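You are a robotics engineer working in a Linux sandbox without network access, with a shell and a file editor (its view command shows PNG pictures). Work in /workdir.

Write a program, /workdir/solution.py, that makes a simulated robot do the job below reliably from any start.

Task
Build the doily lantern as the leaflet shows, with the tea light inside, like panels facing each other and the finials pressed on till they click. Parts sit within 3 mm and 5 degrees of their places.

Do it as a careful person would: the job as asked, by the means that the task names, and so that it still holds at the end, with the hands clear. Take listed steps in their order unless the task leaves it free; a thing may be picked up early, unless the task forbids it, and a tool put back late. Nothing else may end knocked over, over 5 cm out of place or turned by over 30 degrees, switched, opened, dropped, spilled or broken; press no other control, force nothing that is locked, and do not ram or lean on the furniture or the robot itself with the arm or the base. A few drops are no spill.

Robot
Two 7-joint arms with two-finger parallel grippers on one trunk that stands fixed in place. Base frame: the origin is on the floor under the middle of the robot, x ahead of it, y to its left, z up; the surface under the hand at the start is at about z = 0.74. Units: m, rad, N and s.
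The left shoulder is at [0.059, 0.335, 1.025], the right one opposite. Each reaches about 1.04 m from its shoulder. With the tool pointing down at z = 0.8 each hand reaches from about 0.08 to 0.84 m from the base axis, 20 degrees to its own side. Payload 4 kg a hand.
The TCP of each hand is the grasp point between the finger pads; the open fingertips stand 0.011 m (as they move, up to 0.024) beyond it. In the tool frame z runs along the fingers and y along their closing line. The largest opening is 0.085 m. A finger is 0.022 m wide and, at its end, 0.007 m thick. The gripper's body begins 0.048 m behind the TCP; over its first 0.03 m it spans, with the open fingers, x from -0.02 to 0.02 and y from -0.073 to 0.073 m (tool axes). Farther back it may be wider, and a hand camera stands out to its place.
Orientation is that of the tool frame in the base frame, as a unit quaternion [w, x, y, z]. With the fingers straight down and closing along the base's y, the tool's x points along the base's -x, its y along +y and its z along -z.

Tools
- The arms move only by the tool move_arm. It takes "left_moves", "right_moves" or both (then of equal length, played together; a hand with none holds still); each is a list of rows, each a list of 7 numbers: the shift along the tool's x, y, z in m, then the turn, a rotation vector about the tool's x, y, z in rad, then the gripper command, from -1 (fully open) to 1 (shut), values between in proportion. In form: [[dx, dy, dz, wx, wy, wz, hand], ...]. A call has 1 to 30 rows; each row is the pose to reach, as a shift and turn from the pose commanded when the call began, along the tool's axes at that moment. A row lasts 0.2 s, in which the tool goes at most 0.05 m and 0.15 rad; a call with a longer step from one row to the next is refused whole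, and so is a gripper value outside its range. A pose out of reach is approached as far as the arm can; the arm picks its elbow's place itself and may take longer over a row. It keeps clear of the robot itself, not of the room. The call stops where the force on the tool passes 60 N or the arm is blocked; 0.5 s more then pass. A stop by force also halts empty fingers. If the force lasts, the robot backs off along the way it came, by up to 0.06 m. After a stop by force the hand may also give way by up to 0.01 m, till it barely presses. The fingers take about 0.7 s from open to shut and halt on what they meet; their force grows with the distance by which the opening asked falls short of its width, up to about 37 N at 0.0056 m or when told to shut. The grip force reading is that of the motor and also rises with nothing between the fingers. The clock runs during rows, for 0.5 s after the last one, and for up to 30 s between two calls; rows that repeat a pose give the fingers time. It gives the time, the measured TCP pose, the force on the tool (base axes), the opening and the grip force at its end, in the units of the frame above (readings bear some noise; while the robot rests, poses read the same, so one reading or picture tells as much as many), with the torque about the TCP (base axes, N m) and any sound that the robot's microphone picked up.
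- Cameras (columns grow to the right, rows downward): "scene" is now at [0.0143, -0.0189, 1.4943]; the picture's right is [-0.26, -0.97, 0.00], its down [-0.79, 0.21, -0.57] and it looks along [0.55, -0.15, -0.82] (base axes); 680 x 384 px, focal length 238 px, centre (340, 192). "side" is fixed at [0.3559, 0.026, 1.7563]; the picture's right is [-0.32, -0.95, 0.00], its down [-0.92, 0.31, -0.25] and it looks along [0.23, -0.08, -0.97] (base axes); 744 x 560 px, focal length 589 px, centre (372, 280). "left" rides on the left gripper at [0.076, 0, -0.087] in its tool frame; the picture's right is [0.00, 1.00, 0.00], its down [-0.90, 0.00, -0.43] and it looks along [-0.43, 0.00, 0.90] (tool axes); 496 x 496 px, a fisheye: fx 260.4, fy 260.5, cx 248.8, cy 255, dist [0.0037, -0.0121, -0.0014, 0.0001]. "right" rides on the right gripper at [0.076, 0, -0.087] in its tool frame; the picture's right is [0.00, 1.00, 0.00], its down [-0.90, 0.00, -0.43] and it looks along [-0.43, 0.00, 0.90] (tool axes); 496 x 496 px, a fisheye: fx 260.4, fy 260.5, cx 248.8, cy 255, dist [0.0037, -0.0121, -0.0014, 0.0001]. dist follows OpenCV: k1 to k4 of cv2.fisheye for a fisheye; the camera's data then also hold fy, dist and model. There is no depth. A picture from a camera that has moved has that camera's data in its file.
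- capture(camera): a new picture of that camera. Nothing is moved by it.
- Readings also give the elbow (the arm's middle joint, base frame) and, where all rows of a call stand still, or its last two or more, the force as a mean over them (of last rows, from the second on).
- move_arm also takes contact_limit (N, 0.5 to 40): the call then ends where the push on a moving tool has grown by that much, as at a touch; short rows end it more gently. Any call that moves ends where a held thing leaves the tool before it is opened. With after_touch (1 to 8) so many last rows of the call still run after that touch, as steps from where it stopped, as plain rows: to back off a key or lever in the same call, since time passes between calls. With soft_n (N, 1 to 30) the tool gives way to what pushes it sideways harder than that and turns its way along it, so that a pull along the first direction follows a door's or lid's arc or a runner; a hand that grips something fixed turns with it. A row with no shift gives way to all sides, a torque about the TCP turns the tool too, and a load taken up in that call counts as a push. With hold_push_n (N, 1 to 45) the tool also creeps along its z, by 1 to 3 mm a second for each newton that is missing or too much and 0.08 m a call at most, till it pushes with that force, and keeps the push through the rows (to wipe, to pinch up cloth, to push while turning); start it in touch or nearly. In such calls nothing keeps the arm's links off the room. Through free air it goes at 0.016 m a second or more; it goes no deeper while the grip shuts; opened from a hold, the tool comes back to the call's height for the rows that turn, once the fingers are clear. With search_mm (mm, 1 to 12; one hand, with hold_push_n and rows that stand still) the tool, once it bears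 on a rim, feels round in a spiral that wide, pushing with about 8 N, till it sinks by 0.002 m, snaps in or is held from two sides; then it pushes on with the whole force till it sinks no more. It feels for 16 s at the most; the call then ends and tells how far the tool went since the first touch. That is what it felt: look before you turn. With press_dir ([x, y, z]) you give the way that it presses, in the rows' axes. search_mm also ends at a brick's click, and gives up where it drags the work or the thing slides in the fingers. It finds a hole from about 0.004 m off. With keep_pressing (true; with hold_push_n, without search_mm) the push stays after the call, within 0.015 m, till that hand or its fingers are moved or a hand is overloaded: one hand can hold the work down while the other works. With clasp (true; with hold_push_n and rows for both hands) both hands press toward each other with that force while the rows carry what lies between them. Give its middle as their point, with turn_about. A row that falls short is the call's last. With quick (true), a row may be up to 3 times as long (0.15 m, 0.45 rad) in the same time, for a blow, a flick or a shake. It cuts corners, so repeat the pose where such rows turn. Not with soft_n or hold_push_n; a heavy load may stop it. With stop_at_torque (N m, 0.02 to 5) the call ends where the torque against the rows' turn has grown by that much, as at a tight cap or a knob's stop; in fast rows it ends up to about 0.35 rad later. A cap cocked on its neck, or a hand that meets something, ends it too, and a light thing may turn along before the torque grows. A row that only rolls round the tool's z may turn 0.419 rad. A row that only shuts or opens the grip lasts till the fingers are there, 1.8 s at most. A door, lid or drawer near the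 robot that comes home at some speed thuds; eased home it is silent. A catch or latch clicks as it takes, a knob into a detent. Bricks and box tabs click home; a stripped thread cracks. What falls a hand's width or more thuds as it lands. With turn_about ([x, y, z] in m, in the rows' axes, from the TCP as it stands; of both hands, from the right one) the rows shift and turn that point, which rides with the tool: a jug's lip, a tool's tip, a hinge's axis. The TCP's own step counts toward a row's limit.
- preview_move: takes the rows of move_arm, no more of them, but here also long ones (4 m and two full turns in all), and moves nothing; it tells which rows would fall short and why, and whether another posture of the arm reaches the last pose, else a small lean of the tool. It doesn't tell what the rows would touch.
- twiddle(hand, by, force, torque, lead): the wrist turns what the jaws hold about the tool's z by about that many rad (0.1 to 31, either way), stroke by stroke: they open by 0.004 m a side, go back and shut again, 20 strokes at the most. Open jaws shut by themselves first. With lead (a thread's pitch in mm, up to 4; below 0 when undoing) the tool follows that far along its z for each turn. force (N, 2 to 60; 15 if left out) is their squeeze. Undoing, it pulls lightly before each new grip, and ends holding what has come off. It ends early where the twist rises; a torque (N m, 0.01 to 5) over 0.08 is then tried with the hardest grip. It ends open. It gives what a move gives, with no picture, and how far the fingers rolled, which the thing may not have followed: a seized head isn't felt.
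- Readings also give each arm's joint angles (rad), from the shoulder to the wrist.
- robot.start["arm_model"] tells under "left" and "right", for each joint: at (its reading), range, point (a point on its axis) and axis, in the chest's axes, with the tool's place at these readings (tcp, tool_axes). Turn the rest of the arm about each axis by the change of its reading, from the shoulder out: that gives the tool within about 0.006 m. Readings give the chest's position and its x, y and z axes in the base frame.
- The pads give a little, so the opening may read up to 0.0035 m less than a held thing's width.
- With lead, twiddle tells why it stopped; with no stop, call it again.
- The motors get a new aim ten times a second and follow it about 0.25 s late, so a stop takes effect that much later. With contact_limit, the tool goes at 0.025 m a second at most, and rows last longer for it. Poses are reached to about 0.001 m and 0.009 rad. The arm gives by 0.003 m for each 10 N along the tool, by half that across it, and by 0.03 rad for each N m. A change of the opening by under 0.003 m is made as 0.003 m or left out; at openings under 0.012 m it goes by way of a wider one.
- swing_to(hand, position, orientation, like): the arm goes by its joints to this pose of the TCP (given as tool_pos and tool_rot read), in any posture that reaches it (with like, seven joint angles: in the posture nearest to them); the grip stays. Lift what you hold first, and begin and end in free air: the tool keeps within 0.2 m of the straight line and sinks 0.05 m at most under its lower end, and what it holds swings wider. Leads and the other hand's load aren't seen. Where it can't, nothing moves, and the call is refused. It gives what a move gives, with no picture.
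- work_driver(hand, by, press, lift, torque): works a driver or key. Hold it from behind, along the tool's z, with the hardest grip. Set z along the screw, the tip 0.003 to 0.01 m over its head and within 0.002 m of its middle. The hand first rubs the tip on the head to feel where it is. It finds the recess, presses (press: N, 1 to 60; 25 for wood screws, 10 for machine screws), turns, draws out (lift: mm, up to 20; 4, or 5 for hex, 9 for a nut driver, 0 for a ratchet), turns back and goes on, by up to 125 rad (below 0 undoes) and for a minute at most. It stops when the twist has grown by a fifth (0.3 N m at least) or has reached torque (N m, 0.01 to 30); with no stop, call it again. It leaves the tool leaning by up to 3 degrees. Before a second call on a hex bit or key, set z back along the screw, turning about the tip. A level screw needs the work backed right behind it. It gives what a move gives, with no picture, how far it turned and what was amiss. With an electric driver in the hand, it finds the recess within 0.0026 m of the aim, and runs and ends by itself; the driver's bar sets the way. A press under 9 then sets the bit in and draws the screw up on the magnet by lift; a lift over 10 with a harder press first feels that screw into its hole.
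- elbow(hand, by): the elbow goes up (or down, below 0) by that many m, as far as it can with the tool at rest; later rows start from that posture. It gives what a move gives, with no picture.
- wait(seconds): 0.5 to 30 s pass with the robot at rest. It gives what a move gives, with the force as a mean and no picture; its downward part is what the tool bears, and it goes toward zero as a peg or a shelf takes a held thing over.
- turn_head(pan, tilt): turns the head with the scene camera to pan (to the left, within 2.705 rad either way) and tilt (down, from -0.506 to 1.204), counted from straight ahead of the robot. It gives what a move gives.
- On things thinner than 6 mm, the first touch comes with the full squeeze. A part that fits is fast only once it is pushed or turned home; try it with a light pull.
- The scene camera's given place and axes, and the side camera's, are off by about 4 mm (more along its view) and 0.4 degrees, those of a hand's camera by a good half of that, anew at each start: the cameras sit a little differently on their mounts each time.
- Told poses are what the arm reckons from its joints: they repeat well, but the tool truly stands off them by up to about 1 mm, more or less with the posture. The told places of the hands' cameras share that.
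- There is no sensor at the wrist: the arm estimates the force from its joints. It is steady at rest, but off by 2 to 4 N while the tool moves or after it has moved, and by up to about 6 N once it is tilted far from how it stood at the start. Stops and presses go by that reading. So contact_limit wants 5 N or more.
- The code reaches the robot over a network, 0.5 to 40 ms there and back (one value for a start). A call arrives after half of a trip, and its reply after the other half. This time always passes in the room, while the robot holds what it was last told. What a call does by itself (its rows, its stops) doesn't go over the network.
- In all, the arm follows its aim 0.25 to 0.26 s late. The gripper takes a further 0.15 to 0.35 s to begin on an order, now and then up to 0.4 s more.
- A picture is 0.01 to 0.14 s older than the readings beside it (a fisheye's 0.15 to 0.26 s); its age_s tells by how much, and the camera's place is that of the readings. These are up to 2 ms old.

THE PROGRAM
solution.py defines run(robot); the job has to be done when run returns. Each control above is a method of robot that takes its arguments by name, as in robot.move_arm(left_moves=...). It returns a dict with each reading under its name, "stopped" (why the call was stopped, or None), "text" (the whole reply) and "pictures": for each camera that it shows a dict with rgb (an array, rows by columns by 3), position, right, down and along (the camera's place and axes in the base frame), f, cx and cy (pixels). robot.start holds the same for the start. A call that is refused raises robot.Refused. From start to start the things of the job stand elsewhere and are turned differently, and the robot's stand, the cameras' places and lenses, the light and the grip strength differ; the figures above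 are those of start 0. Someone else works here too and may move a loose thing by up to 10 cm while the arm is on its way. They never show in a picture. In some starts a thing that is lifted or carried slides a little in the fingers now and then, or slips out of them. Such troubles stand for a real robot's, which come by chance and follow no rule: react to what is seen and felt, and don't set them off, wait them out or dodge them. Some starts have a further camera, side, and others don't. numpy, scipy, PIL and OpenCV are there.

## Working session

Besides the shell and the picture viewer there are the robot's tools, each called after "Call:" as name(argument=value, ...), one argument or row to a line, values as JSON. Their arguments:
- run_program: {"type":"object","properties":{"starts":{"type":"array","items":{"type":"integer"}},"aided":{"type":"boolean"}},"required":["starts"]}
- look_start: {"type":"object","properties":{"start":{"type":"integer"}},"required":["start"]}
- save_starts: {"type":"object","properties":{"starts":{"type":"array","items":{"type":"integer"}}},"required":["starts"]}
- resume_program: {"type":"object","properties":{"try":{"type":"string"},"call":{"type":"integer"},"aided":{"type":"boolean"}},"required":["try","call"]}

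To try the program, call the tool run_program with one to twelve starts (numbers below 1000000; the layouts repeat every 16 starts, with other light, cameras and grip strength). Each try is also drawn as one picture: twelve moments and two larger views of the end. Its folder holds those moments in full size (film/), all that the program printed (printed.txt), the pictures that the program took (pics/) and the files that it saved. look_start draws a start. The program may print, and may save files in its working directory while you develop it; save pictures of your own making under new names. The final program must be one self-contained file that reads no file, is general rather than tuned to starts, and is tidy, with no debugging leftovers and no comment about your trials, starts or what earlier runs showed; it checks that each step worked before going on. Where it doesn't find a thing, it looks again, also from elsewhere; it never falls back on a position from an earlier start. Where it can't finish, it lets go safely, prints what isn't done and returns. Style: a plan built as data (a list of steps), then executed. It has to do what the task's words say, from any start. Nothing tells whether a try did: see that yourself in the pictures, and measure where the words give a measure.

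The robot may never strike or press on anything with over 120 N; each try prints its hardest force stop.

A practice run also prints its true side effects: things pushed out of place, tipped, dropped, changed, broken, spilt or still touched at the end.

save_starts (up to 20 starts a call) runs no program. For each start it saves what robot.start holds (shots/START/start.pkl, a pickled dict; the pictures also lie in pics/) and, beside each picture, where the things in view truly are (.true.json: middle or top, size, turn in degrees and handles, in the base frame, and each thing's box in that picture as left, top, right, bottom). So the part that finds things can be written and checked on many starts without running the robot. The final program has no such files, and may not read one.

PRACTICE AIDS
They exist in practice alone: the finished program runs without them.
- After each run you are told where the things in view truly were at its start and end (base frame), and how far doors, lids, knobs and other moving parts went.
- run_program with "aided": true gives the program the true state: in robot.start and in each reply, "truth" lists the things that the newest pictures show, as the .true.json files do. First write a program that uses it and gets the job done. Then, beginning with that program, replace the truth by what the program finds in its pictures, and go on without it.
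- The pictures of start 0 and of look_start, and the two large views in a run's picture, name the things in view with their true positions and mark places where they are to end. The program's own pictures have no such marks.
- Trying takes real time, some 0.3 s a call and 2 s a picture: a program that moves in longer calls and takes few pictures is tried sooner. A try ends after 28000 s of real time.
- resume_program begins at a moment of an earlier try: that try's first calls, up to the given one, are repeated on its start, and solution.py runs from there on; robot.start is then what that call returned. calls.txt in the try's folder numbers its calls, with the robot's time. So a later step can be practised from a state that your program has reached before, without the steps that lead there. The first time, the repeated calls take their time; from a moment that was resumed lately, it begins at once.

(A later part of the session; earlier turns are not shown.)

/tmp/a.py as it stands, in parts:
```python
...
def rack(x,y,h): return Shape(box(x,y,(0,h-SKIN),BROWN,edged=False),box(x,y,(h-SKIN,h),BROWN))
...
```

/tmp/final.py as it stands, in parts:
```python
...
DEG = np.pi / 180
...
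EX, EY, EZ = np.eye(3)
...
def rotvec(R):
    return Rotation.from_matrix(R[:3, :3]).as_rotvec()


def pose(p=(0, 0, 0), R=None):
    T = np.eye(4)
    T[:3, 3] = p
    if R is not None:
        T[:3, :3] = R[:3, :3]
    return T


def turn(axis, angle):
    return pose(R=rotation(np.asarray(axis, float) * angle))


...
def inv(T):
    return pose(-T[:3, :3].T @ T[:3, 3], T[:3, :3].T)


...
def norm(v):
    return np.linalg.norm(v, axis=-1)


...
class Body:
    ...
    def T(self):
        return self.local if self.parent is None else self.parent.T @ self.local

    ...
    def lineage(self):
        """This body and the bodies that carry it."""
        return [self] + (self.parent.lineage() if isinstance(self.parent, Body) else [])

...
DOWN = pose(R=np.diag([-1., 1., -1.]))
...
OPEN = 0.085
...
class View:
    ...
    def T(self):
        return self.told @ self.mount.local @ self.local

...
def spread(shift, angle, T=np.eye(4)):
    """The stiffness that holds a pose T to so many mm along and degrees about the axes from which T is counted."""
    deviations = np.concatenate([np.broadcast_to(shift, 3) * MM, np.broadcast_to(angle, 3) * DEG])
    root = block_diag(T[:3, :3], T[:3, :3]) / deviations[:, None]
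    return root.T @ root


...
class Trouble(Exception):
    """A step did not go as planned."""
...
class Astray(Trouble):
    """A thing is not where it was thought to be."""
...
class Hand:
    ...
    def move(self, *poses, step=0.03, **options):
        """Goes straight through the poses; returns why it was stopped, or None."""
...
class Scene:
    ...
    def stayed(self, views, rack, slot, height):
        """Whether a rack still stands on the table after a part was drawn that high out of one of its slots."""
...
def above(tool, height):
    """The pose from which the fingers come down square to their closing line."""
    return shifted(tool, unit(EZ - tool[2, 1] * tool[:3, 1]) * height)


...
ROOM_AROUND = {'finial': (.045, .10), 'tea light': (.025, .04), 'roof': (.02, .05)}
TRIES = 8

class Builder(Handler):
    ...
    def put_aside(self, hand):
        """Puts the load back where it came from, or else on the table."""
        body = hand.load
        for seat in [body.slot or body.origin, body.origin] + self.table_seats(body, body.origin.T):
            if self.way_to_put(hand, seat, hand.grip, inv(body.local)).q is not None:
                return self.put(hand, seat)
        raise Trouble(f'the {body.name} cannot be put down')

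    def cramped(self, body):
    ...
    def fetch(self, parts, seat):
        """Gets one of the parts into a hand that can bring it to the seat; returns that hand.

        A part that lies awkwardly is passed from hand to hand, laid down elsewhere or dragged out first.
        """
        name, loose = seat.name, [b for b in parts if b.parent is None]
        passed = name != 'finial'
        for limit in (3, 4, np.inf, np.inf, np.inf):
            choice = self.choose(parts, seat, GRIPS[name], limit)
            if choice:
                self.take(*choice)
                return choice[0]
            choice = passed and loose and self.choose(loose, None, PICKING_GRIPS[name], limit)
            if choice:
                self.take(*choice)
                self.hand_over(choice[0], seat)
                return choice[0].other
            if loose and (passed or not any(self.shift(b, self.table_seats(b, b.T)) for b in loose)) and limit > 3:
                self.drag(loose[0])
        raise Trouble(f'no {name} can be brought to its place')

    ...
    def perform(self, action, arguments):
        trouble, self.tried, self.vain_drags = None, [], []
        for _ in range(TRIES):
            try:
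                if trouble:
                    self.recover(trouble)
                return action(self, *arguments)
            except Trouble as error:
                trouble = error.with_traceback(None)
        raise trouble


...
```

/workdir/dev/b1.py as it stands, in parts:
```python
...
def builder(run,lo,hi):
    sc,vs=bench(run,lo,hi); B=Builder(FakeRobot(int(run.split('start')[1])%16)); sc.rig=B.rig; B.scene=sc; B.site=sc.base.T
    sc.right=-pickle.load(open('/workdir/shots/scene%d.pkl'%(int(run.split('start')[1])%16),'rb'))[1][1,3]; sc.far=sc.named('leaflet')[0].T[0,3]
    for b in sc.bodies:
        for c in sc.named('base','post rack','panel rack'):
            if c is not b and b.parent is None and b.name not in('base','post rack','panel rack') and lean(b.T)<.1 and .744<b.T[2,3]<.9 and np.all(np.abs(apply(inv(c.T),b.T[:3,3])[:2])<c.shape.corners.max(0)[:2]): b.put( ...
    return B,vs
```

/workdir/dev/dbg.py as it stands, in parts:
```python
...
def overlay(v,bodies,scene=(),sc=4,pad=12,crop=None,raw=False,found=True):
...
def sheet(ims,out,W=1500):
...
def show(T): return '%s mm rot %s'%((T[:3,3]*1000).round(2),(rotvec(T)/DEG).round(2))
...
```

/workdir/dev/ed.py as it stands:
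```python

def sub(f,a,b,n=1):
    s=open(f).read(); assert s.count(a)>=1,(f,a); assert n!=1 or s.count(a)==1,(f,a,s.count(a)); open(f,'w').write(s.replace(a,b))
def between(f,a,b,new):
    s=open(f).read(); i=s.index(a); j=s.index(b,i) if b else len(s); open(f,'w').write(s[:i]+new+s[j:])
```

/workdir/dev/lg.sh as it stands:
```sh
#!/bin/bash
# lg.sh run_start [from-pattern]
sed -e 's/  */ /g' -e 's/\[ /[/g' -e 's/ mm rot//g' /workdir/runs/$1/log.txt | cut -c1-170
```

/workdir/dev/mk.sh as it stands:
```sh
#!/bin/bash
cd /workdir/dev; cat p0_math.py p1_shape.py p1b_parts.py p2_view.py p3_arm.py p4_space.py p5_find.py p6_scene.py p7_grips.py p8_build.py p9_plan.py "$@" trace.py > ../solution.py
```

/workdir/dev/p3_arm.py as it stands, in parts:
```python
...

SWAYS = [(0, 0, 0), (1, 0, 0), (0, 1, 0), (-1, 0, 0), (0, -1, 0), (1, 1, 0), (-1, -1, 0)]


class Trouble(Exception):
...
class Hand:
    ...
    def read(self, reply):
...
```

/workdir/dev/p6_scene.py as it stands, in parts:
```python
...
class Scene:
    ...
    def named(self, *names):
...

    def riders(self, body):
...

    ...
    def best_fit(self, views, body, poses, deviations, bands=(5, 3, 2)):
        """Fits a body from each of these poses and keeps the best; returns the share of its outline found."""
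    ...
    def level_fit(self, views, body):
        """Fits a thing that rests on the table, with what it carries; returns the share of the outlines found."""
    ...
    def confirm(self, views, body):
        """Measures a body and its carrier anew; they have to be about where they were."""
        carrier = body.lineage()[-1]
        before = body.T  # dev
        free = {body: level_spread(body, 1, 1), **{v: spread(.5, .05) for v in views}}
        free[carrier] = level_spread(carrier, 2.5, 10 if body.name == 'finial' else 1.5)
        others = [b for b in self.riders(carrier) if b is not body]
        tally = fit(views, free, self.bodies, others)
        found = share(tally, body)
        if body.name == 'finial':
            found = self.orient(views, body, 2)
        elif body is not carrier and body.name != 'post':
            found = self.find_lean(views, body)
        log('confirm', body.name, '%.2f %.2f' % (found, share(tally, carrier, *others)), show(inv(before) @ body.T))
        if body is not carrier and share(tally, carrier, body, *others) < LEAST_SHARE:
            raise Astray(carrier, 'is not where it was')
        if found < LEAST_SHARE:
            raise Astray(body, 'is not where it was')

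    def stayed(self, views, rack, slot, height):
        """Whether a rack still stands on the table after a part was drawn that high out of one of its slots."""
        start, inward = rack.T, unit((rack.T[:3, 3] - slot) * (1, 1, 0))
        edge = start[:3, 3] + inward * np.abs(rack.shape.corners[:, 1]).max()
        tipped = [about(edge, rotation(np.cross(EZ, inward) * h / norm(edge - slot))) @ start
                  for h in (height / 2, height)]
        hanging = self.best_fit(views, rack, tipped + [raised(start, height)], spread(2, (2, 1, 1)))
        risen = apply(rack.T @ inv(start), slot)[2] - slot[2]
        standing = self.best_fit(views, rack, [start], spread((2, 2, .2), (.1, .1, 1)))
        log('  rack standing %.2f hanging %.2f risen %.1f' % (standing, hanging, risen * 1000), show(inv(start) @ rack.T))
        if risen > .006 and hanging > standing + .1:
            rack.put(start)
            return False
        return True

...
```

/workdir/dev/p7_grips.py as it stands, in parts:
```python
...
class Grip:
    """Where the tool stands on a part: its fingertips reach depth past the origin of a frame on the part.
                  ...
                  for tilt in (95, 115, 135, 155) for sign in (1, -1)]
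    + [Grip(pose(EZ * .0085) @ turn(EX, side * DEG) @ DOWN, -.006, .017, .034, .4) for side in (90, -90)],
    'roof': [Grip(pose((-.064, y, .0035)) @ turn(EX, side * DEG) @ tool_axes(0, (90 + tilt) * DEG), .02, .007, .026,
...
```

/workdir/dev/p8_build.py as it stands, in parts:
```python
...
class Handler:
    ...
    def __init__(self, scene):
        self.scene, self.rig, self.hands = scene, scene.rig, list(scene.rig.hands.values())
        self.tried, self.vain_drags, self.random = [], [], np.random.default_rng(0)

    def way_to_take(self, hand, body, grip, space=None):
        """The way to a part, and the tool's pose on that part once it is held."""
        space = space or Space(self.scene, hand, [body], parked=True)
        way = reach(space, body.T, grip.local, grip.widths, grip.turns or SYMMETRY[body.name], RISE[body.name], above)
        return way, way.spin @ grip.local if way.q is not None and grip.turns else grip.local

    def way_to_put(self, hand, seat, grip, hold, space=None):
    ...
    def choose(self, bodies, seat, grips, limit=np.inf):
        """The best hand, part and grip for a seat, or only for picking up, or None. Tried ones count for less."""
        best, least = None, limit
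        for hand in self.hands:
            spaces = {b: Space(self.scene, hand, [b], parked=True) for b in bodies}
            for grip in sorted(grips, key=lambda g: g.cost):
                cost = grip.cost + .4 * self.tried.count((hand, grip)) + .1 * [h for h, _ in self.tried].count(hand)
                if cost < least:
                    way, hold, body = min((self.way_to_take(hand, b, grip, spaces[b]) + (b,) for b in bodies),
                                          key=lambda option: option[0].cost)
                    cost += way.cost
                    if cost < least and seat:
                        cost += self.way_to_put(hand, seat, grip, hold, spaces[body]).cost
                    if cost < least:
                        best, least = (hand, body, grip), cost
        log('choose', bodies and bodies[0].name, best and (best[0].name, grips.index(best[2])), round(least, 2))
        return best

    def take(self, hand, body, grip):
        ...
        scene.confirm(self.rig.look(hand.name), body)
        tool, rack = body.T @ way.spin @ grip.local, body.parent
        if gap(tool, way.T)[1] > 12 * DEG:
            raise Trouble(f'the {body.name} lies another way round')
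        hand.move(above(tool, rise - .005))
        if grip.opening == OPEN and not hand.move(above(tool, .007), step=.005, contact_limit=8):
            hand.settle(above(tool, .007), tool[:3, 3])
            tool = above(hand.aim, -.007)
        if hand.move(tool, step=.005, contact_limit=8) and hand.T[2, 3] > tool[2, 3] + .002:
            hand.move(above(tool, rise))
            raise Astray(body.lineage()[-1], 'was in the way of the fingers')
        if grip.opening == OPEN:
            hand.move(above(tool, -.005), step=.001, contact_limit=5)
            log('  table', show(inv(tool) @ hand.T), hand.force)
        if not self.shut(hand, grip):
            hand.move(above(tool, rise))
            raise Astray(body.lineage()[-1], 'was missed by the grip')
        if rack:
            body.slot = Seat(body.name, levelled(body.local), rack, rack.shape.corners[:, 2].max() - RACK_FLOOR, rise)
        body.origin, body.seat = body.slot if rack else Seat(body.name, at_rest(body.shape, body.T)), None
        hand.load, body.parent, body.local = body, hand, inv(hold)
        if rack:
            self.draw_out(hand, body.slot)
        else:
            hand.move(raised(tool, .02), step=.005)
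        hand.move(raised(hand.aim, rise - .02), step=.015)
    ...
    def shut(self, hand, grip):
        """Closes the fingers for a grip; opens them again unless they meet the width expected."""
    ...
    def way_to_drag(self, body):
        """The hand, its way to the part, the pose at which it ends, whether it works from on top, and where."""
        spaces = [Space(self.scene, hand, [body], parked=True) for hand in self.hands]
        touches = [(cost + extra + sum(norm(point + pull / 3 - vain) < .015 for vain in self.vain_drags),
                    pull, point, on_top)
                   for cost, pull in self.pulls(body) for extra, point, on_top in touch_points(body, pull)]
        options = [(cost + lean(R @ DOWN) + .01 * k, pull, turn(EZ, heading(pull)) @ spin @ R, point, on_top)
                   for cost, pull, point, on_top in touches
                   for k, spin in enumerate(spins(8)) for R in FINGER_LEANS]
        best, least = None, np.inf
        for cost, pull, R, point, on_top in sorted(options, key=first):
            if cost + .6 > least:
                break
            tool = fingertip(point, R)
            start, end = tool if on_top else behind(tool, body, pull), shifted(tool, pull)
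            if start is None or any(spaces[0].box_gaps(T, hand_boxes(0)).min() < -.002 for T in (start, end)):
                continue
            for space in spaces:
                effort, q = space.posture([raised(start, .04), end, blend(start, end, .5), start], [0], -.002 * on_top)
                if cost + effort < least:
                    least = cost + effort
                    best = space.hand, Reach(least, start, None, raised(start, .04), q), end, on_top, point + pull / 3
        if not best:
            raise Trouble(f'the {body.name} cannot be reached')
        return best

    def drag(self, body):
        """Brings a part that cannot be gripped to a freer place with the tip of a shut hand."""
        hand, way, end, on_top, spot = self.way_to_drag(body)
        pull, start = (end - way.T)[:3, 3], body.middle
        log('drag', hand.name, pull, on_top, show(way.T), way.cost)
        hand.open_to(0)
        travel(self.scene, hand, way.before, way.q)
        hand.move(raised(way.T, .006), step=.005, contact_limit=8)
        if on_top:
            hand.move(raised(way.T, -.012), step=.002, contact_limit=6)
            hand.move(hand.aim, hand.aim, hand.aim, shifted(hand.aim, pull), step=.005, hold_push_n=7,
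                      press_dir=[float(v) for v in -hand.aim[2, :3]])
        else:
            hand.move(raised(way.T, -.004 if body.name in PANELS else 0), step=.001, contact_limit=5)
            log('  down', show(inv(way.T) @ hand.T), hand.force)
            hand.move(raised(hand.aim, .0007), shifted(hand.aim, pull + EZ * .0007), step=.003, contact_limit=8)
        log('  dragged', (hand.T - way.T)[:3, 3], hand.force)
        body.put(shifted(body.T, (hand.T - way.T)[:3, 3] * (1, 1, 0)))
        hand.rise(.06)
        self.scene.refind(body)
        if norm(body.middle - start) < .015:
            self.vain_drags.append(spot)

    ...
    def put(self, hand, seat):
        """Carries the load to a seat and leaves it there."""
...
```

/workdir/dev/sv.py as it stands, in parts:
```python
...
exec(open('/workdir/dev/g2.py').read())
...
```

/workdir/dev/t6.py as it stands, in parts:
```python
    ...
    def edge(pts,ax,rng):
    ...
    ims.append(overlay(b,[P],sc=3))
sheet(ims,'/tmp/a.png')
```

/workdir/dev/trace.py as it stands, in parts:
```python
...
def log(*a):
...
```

```bash
cd /workdir/dev; export OMP_NUM_THREADS=1; cat > /tmp/e.py <<'E'
exec(open('ed.py').read())
sub('p3_arm.py',"""(1, 1, 0), (-1, -1, 0)]
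""","""(1, 1, 0), (-1, -1, 0)]
LEAST_SQUEEZE = 4.0
""")
sub('p6_scene.py',"""        before = body.T  # dev
""","""        before = body.T  # dev
        if carrier.name == 'panel rack':
            self.level_fit(views, carrier)
""")
sub('p6_scene.py',"""        standing = self.best_fit(views, rack, [start], spread((2, 2, .2), (.1, .1, 1)))
""","""        rack.put(start)
        standing = self.level_fit(views, rack)
""")
E
python /tmp/e.py; cat > /tmp/t.py <<'E'
exec(open('/workdir/dev/b1.py').read())
def leans(sc,rack): return [round(float(rotvec(b.local)[0]/DEG),1) if abs(rotvec(b.local)[2])<1 else round(float(np.arcsin(b.local[1,2])/DEG),1) for b in sc.riders(rack)]
for run,idl in (('028_start10',(433,462,491,510,551)),('026_start38',(252,)),('027_start6',(463,))):
  for i in idl:
    B,vs=builder(run,i,i); sc=B.scene; rack=sc.named('panel rack')[0]
    tool=vs[0].tools[vs[0].camera]
    body=min(sc.riders(rack),key=lambda b:norm((b.middle-tool[:3,3])[:2]))
    a=leans(sc,rack)
    try: sc.confirm(vs,body)
    except Trouble as e: print('  !!',e)
    print(run,i,a,'->',leans(sc,rack))
E
python /tmp/t.py 2>&1 | tail -30
```

```text
confirm blue panel 0.92 0.79 [0.22 0.37 0.2 ] mm rot [-0.57  0.14  0.41]
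028_start10 433 [-2.7, 3.4] -> [-3.3, 3.6]
confirm blue panel 0.58 0.91 [-1.16 -0.81  0.4 ] mm rot [-3.16 -0.05  0.86]
028_start10 462 [-0.3, 4.8] -> [-3.5, 0.4]
confirm blue panel 0.84 0.90 [ 0.03 -1.66 -0.14] mm rot [ 3.45  0.01 -0.18]
028_start10 491 [3.4, -3.5] -> [-3.4, 0.0]
confirm blue panel 0.99 0.83 [-0.54 -0.8  -0.14] mm rot [ 0.35  0.01 -0.01]
028_start10 510 [-3.8, 3.5] -> [-3.4, 0.3]
confirm blue panel 0.73 0.99 [ 0.97 -0.68  0.34] mm rot [-3.42  0.04  0.22]
028_start10 551 [3.5] -> [0.1]
confirm pink panel 0.68 0.88 [-0.67 -0.89 -0.09] mm rot [-0.07  0.08  0.19]
026_start38 252 [-3.3, -3.4, -3.5] -> [-3.3, -3.2, -3.3]
confirm blue panel 0.72 0.99 [-0.41 -0.46 -0.16] mm rot [-0.12  0.15  0.15]
027_start6 463 [-3.7] -> [-3.8]
```

```bash
cd /workdir/dev; export OMP_NUM_THREADS=1; cat > /tmp/t.py <<'E'
exec(open('/workdir/dev/b1.py').read())
def leans(sc,rack): return [(round(float(b.local[1,3]*1000),1),round(float(np.arcsin(b.local[1,2])/DEG),1)) for b in sc.riders(rack)]
ims=[]
for run,idl in (('028_start10',(433,439,468,516)),):
  for i in idl:
    B,vs=builder(run,i,i); sc=B.scene; rack=sc.named('panel rack')[0]
    tool=vs[0].tools[vs[0].camera]
    body=min(sc.riders(rack),key=lambda b:norm((b.middle-tool[:3,3])[:2]))
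    a=leans(sc,rack)
    if i==433: sc.confirm(vs,body)
    else:
        body.put(body.T); print(sc.stayed(vs,rack,np.r_[body.T[:2,3],.752],.02))
    print(run,i,a,'->',leans(sc,rack))
    ims.append(overlay(vs[0],[rack]+sc.riders(rack),sc=2,crop=(100,120,420,360)))
sheet(ims,'/tmp/a.png')
E
python /tmp/t.py 2>&1 | tail -30
```

```text
confirm blue panel 0.92 0.79 [0.22 0.37 0.2 ] mm rot [-0.57  0.14  0.41]
028_start10 433 [(-57.1, 2.7), (-18.6, -3.4)] -> [(-57.1, 3.3), (-18.4, -3.6)]
  rack standing 0.88 hanging 0.74 risen 8.8 [1.47 0.89 0.31] mm rot [ 0.05 -0.    0.21]
True
028_start10 439 [(-56.3, 1.3), (-18.6, -3.4)] -> [(-18.5, -0.2)]
  rack standing 0.92 hanging 0.82 risen 8.2 [1.02 2.68 0.3 ] mm rot [ 0.05  0.01 -1.17]
True
028_start10 468 [(-55.2, 1.2), (-18.6, -4.8)] -> [(-19.0, -0.1)]
  rack standing 0.91 hanging 0.77 risen 7.6 [ 0.82 -0.26 -0.07] mm rot [-0.    0.   -0.16]
True
028_start10 516 [(-57.8, 1.5), (-19.0, -3.5)] -> [(-18.8, -0.3)]
```

View /tmp/a.png

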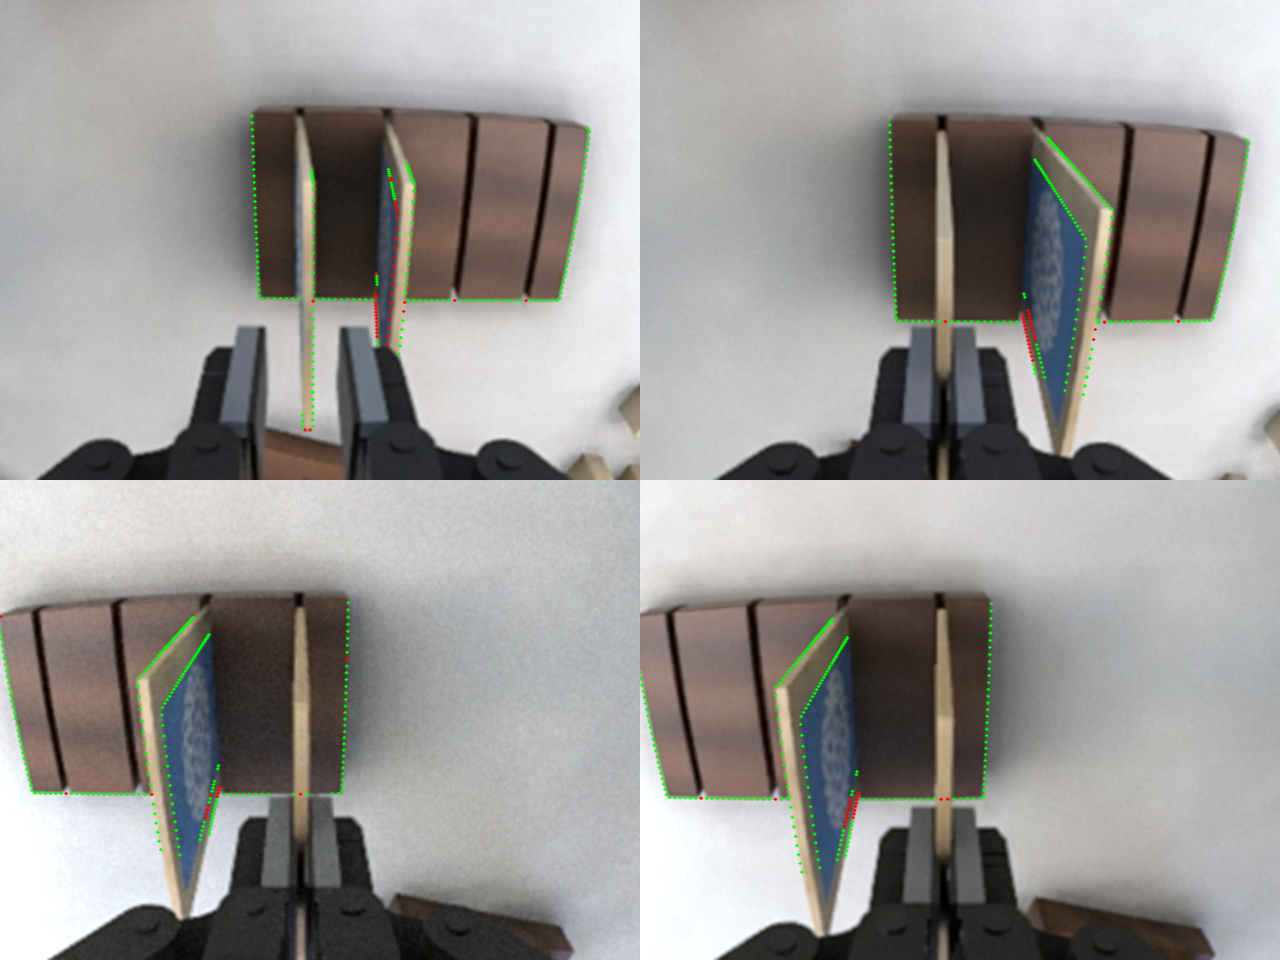

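```bash
cd /workdir/dev; export OMP_NUM_THREADS=1; cat > /tmp/e.py <<'E'
exec(open('ed.py').read())
sub('p9_plan.py','''        """Puts the load back where it came from, or else on the table."""''','''        """Puts the load back where it came from, or else on the table; keeps it if neither can be reached."""''')
sub('p9_plan.py',"""        raise Trouble(f'the {body.name} cannot be put down')
""","")
sub('p9_plan.py',"TRIES = 8","TRIES = 12")
sub('p9_plan.py',"""        passed = name != 'finial'
""","""        passed = name != 'finial'
        for body in loose:
            if self.missed.count(body) > 1:
                self.drag(body)
""")
sub('p9_plan.py',"trouble, self.tried, self.vain_drags = None, [], []","trouble, self.tried, self.missed, self.vain_drags = None, [], [], []")
sub('p8_build.py',"self.tried, self.vain_drags, self.random = [], [], np.random.default_rng(0)","self.tried, self.missed, self.vain_drags, self.random = [], [], [], np.random.default_rng(0)")
sub('p8_build.py',"""        return way, way.spin @ grip.local if way.q is not None and grip.turns else grip.local
""","""        if way.q is not None and grip.opening == OPEN and abs(way.T[2, 1]) > .1:
            way.cost += 4  # The lower fingertip meets the table before it meets the panel's edge.
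        return way, way.spin @ grip.local if way.q is not None and grip.turns else grip.local
""")
sub('p8_build.py',"""        if hand.move(tool, step=.005, contact_limit=8) and hand.T[2, 3] > tool[2, 3] + .002:
            hand.move(above(tool, rise))
            raise Astray(body.lineage()[-1], 'was in the way of the fingers')
        if grip.opening == OPEN:
            hand.move(above(tool, -.005), step=.001, contact_limit=5)
            log('  table', show(inv(tool) @ hand.T), hand.force)
        if not self.shut(hand, grip):
            hand.move(above(tool, rise))
            raise Astray(body.lineage()[-1], 'was missed by the grip')
""","""        blocked = hand.move(tool, step=.005, contact_limit=8) and hand.T[2, 3] > tool[2, 3] + .002
        if grip.opening == OPEN and not blocked:
            hand.move(above(tool, -.005), step=.001, contact_limit=5)
            log('  table', show(inv(tool) @ hand.T), hand.force)
        if blocked or not self.shut(hand, grip):
            hand.move(above(tool, rise))
            self.missed.append(body)
            raise Astray(body.lineage()[-1], 'was in the way of the fingers' if blocked else 'was missed by the grip')
""")
sub('p8_build.py',"""the pose at which it ends, whether it works from on top, and where.\"\"\"""","""the pose at which it ends, whether it works from on top, and where; or None.\"\"\"""")
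sub('p8_build.py',"""        if not best:
            raise Trouble(f'the {body.name} cannot be reached')
        return best
""","""        return best
""")
sub('p8_build.py',"""        hand, way, end, on_top, spot = self.way_to_drag(body)
""","""        self.missed, plan = [], self.way_to_drag(body)
        if not plan:
            return
        hand, way, end, on_top, spot = plan
""")
E
python /tmp/e.py; python final.py /tmp/final.py; grep -n "way_to_drag" *.py | grep -v "^p8"
```

```text
2406 lines
LONG 1988 121 """The hand, its way to the part, the pose at which it ends, whether i
no docstring: []
e10.py:22:        h, way, end, top = B.way_to_drag(f)
e10.py:24:        B.way_to_drag = lambda b: (h, way, shifted(st, unit(pull) * (gapx + d - .001)), top)
e10.py:27:        del B.pulls; B.__dict__.pop('way_to_drag', 0)
t11.py:22:            try: h,w,e,top,_=B.way_to_drag(f); s='top' if top else 'sweep'; h.width=0
```

```bash
cd /workdir/dev; export OMP_NUM_THREADS=1; python - <<'E'
exec(open('ed.py').read())
sub('p8_build.py',"""The hand, its way to the part, the pose at which it ends, whether it works from on top, and where; or None.""","""The hand, its way to the part, its last pose, whether it works from on top, and where; or None.""")
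E
grep -E "^#(16[6-9]|17[01]|19[1-6]|21[7-9]|22[0-2]) " ../runs/028_start3/trace.txt | sed 's/armgap.*//' | cut -c1-200; ./lg.sh 028_start3 | grep -v " match " | sed -n '/^\[222 /,/== stand/p' | grep -v -e review -e settle | cut -c1-150 | head -24; SC=2 CROP="(130,150,370,390)" python sv.py 028_start3 /tmp/a.png 162 165o 190o 216o
```

```text
#166 t=355 R move_ n1 d=[1.9, -0.2, 4.7]  -> p=[547.5, -194.7, 828.1] F=[-0.9, -1.5, 0.2] w=33.5 g=0.0 
#167 t=358 R move_ n8 d=[10.4, -0.0, 38.6] {'contact_limit': 8} -> p=[547.8, -194.5, 787.8] F=[0.9, -0.4, 1.5] w=33.5 g=0.1 
#168 t=359 R move_ n1 d=[0.0, 0.0, 0.0]  -> p=[547.8, -194.6, 787.9] F=[0.8, -0.3, 1.9] w=19.1 g=26.6 
#169 t=360 R move_ n2 d=[0.0, 0.0, 0.0]  -> p=[547.8, -194.6, 787.9] F=[0.7, -0.4, 1.9] w=19.1 g=26.6 
#170 t=361 R move_ n1 d=[0.0, 0.0, 0.0]  -> p=[547.8, -194.6, 787.9] F=[1.0, -0.4, 1.5] w=33.9 g=0.0 
#171 t=362 R move_ n2 d=[-11.6, 0.0, -43.5]  -> p=[547.6, -193.9, 832.7] F=[0.3, 0.1, 0.5] w=33.9 g=0.0 
#191 t=422 R move_ n1 d=[-0.2, 0.7, 5.0]  -> p=[544.5, -200.4, 829.2] F=[0.5, 0.4, 1.1] w=33.5 g=0.1 
#192 t=424 R move_ n9 d=[0.0, 0.0, 40.0] {'contact_limit': 8} -> p=[544.2, -200.1, 788.8] F=[0.2, -0.5, 2.8] w=33.5 g=0.0 
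#193 t=425 R move_ n1 d=[0.0, 0.0, 0.0]  -> p=[544.2, -200.0, 789.0] F=[0.0, -0.2, 3.4] w=19.1 g=27.0 
#194 t=426 R move_ n2 d=[0.0, 0.0, 0.0]  -> p=[544.2, -200.0, 789.0] F=[0.0, -0.1, 3.3] w=19.1 g=26.6 
#195 t=427 R move_ n1 d=[0.0, 0.0, 0.0]  -> p=[544.2, -200.0, 789.0] F=[0.0, -0.3, 3.2] w=33.9 g=0.0 
#196 t=428 R move_ n2 d=[-0.0, 0.0, -45.0]  -> p=[543.6, -200.9, 835.1] F=[0.8, 0.5, 0.1] w=33.9 g=0.1 
#217 t=492 L move_ n1 d=[-2.9, -0.1, 4.2]  -> p=[548.9, -193.4, 820.0] F=[-0.6, 0.8, -1.1] w=34.7 g=0.0 
#218 t=495 L move_ n9 d=[-28.3, 0.0, 28.3] {'contact_limit': 8} -> p=[549.0, -192.9, 780.2] F=[-1.4, 0.2, -0.7] w=34.7 g=0.0 
#219 t=496 L move_ n1 d=[0.0, 0.0, 0.0]  -> p=[548.9, -192.9, 780.4] F=[-1.5, 0.3, -0.6] w=19.1 g=28.2 
#220 t=497 L move_ n2 d=[0.0, 0.0, 0.0]  -> p=[549.0, -192.9, 780.5] F=[-1.5, 0.2, -0.7] w=19.1 g=28.9 
#221 t=498 L move_ n1 d=[0.0, 0.0, 0.0]  -> p=[548.9, -192.9, 780.5] F=[-1.5, 0.2, -0.7] w=33.9 g=0.1 
#222 t=499 L move_ n2 d=[31.8, 0.0, -31.8]  -> p=[548.6, -193.4, 824.9] F=[-1.4, 0.2, -1.6] w=33.9 g=0.1 
[222 55s] TROUBLE the tea light was missed by the grip
[233 58s] refound tea light [0.525 -0.211 0.759] [541.27 -221.08 759.01] [-110.02 36.65 113.08] 0.71
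[239 61s] refound tea light [0.526 -0.212 0.759] [541.49 -221.22 759.13] [-36.54 -82.46 -11.03] 0.71
[239 61s] choose tea light None 3
[239 61s] choose tea light ('right', 5) 1.05
[242 61s] confirm tea light 0.57 0.57 [-0.24 -0.73 -0.45] [0.38 -0.11 -0. ]
[248 80s] meeting left 3 1.28 [0.648 -0.125 0.902] 72
[254 81s] in hand 0.81 [1.41 0.15 -0.73] [0.28 -3.67 -0.44] 
[268 82s] slips 0.83 0.84 [-0.06 -0.08 0.06] [-0.58 0.01 0.01]
[268 82s] measure tea light 0.83 [-0.18 0.23 1.31] [-0.59 -0.09 -0.01] | 0.93 [-0.48 -1.18 -0.18] [-0.03 -0. -0.03]
[272 82s] measure tea light 0.72 [-0.09 -0.47 -0.9 ] [-0.06 0.07 -0.01] | 0.95 [0.15 0.14 0.38] [-0.02 -0. 0. ]
[280 82s] peck tea light 0 [0.34 0.15 2.23] [-0.36 -0.36 -0.18] [-1.1 -1.4 -0.7]
[281 82s] lowered tea light 0 [0.38 -0.18 0.53] [-0.41 -0.25 -0.02] [-1.9 0.2 4.2]
[285 82s] placed tea light 0.82 [0.36 0.46 0.9 ] [-0.36 -0.17 -0.12] 
[285 82s] == stand a post in its socket
```

View /tmp/a.png

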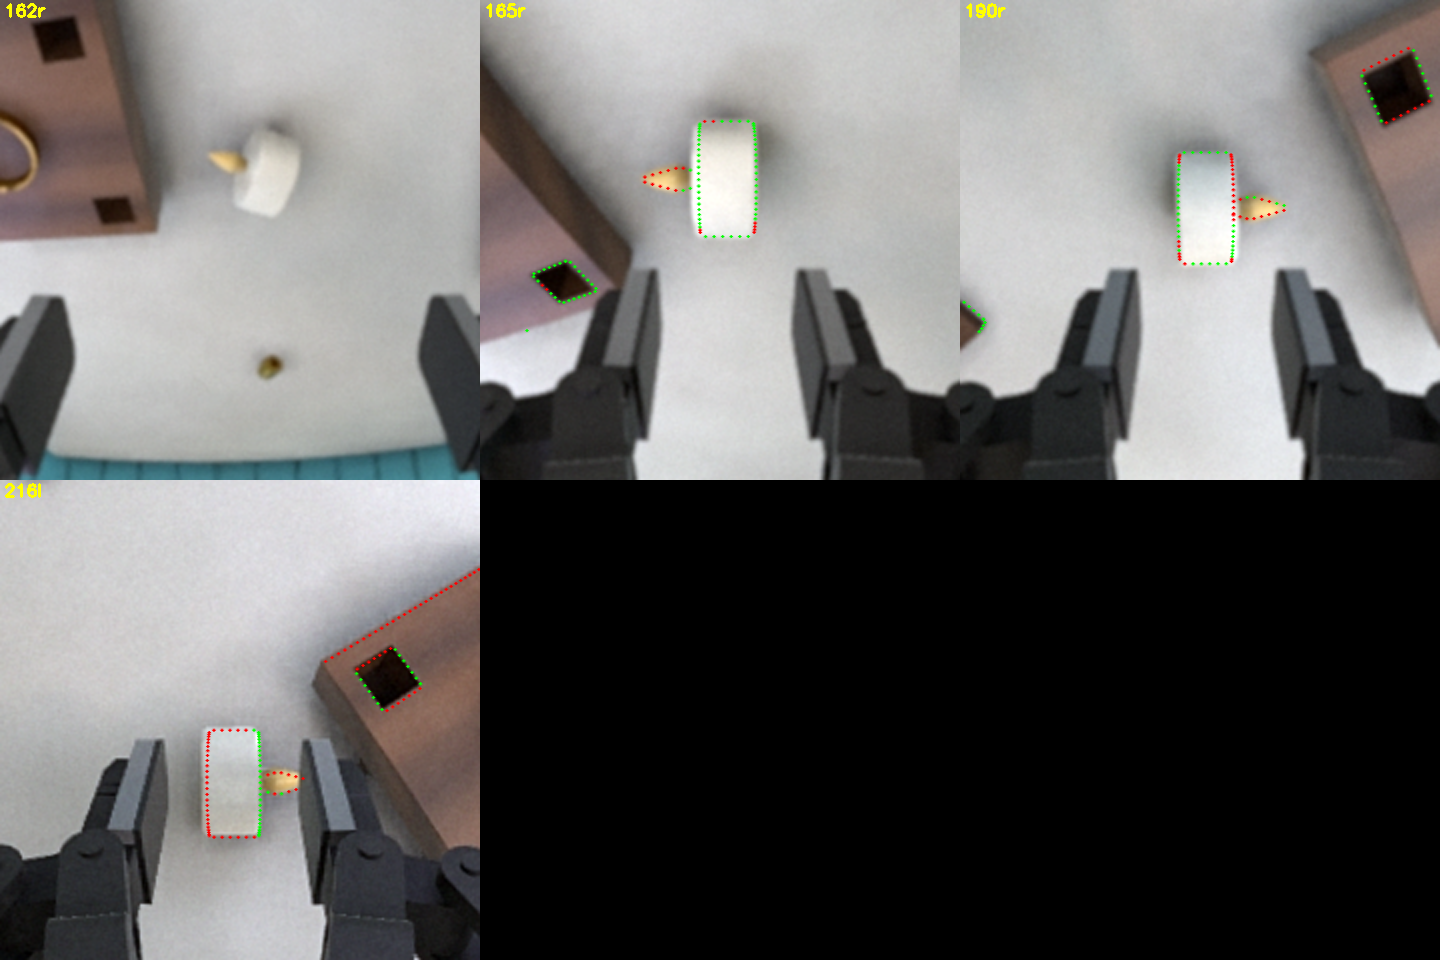

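```bash
cd /workdir/dev; export OMP_NUM_THREADS=1; python - <<'E'
exec(open('ed.py').read())
sub('p7_grips.py',"Grip(pose(EZ * .0085) @ turn(EX, side * DEG) @ DOWN, -.006, .017, .034, .4)","Grip(pose(EZ * .0095) @ turn(EX, side * DEG) @ DOWN, -.006, .019, .036, .4)")
E
grep -E "^#(59|6[0-4]) " ../runs/028_start3/trace.txt | sed 's/armgap.*//' | cut -c1-200; for d in ../runs/02[3-8]_start*; do n=$(basename $d); ./lg.sh $n | grep -E "missed by|in the way" | while read a b; do c=${a#[}; echo -n "$n $c $(echo $b | cut -d' ' -f3-7): "; grep -E "^#$((c-2)) " $d/trace.txt | grep -o "w=.* g=[0-9.]*"; done; done | head -40
```

```text
#59 t=159 L move_ n1 d=[4.1, -0.9, 3.0]  -> p=[462.7, 1.0, 797.0] F=[-0.6, -0.2, 0.0] w=31.6 g=0.1 
#60 t=161 L move_ n6 d=[19.3, 0.0, 23.0] {'contact_limit': 8} -> p=[462.5, 0.8, 767.0] F=[-0.4, 0.8, 0.0] w=31.6 g=0.0 
#61 t=162 L move_ n1 d=[0.0, 0.0, 0.0]  -> p=[462.5, 0.0, 768.1] F=[-0.2, -0.1, 3.5] w=9.7 g=0.9 
#62 t=163 L move_ n2 d=[0.0, 0.0, 0.0]  -> p=[462.5, 0.0, 768.0] F=[-0.2, -0.1, 3.5] w=9.7 g=1.1 
#63 t=165 L move_ n1 d=[0.0, 0.0, 0.0]  -> p=[462.5, 1.2, 766.9] F=[0.4, 0.2, 0.3] w=31.6 g=0.1 
#64 t=166 L move_ n2 d=[-22.5, 0.0, -26.8]  -> p=[462.0, 1.6, 801.4] F=[0.1, -0.4, -0.8] w=31.6 g=0.0 
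024_start34 700 the finial was in the: w=32.0 g=0.2
026_start39 359 the roof was missed by: w=16.0 g=0.1
027_start13 642 the finial was in the: w=31.6 g=0.1
027_start3 705 the pink panel was missed: w=74.5 g=6.9
027_start3 737 the pink panel was missed: w=75.7 g=8.3
028_start10 80 the base was missed by: w=37.6 g=0.0
028_start15 381 the pink panel was missed: w=76.8 g=1.4
028_start15 415 the pink panel was missed: w=76.8 g=1.8
028_start15 445 the pink panel was missed: w=76.8 g=1.9
028_start15 474 the pink panel was missed: w=76.8 g=2.1
028_start15 503 the pink panel was missed: w=76.8 g=1.4
028_start15 533 the pink panel was missed: w=76.8 g=0.5
028_start3 64 the finial was missed by: w=9.7 g=1.1
028_start3 171 the tea light was missed: w=19.1 g=26.6
028_start3 196 the tea light was missed: w=19.1 g=26.6
028_start3 222 the tea light was missed: w=19.1 g=28.9
028_start8 359 the pink panel was missed: w=76.8 g=1.4
```

```bash
cd /workdir/dev; export OMP_NUM_THREADS=1; python final.py /tmp/final.py; cat mk.sh; ./mk.sh; mkdir -p bak7; cp p*.py bak7/; grep -c INJECT ../solution.py
```

```text
2406 lines
no docstring: []
#!/bin/bash
cd /workdir/dev; cat p0_math.py p1_shape.py p1b_parts.py p2_view.py p3_arm.py p4_space.py p5_find.py p6_scene.py p7_grips.py p8_build.py p9_plan.py "$@" trace.py > ../solution.py
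0
```

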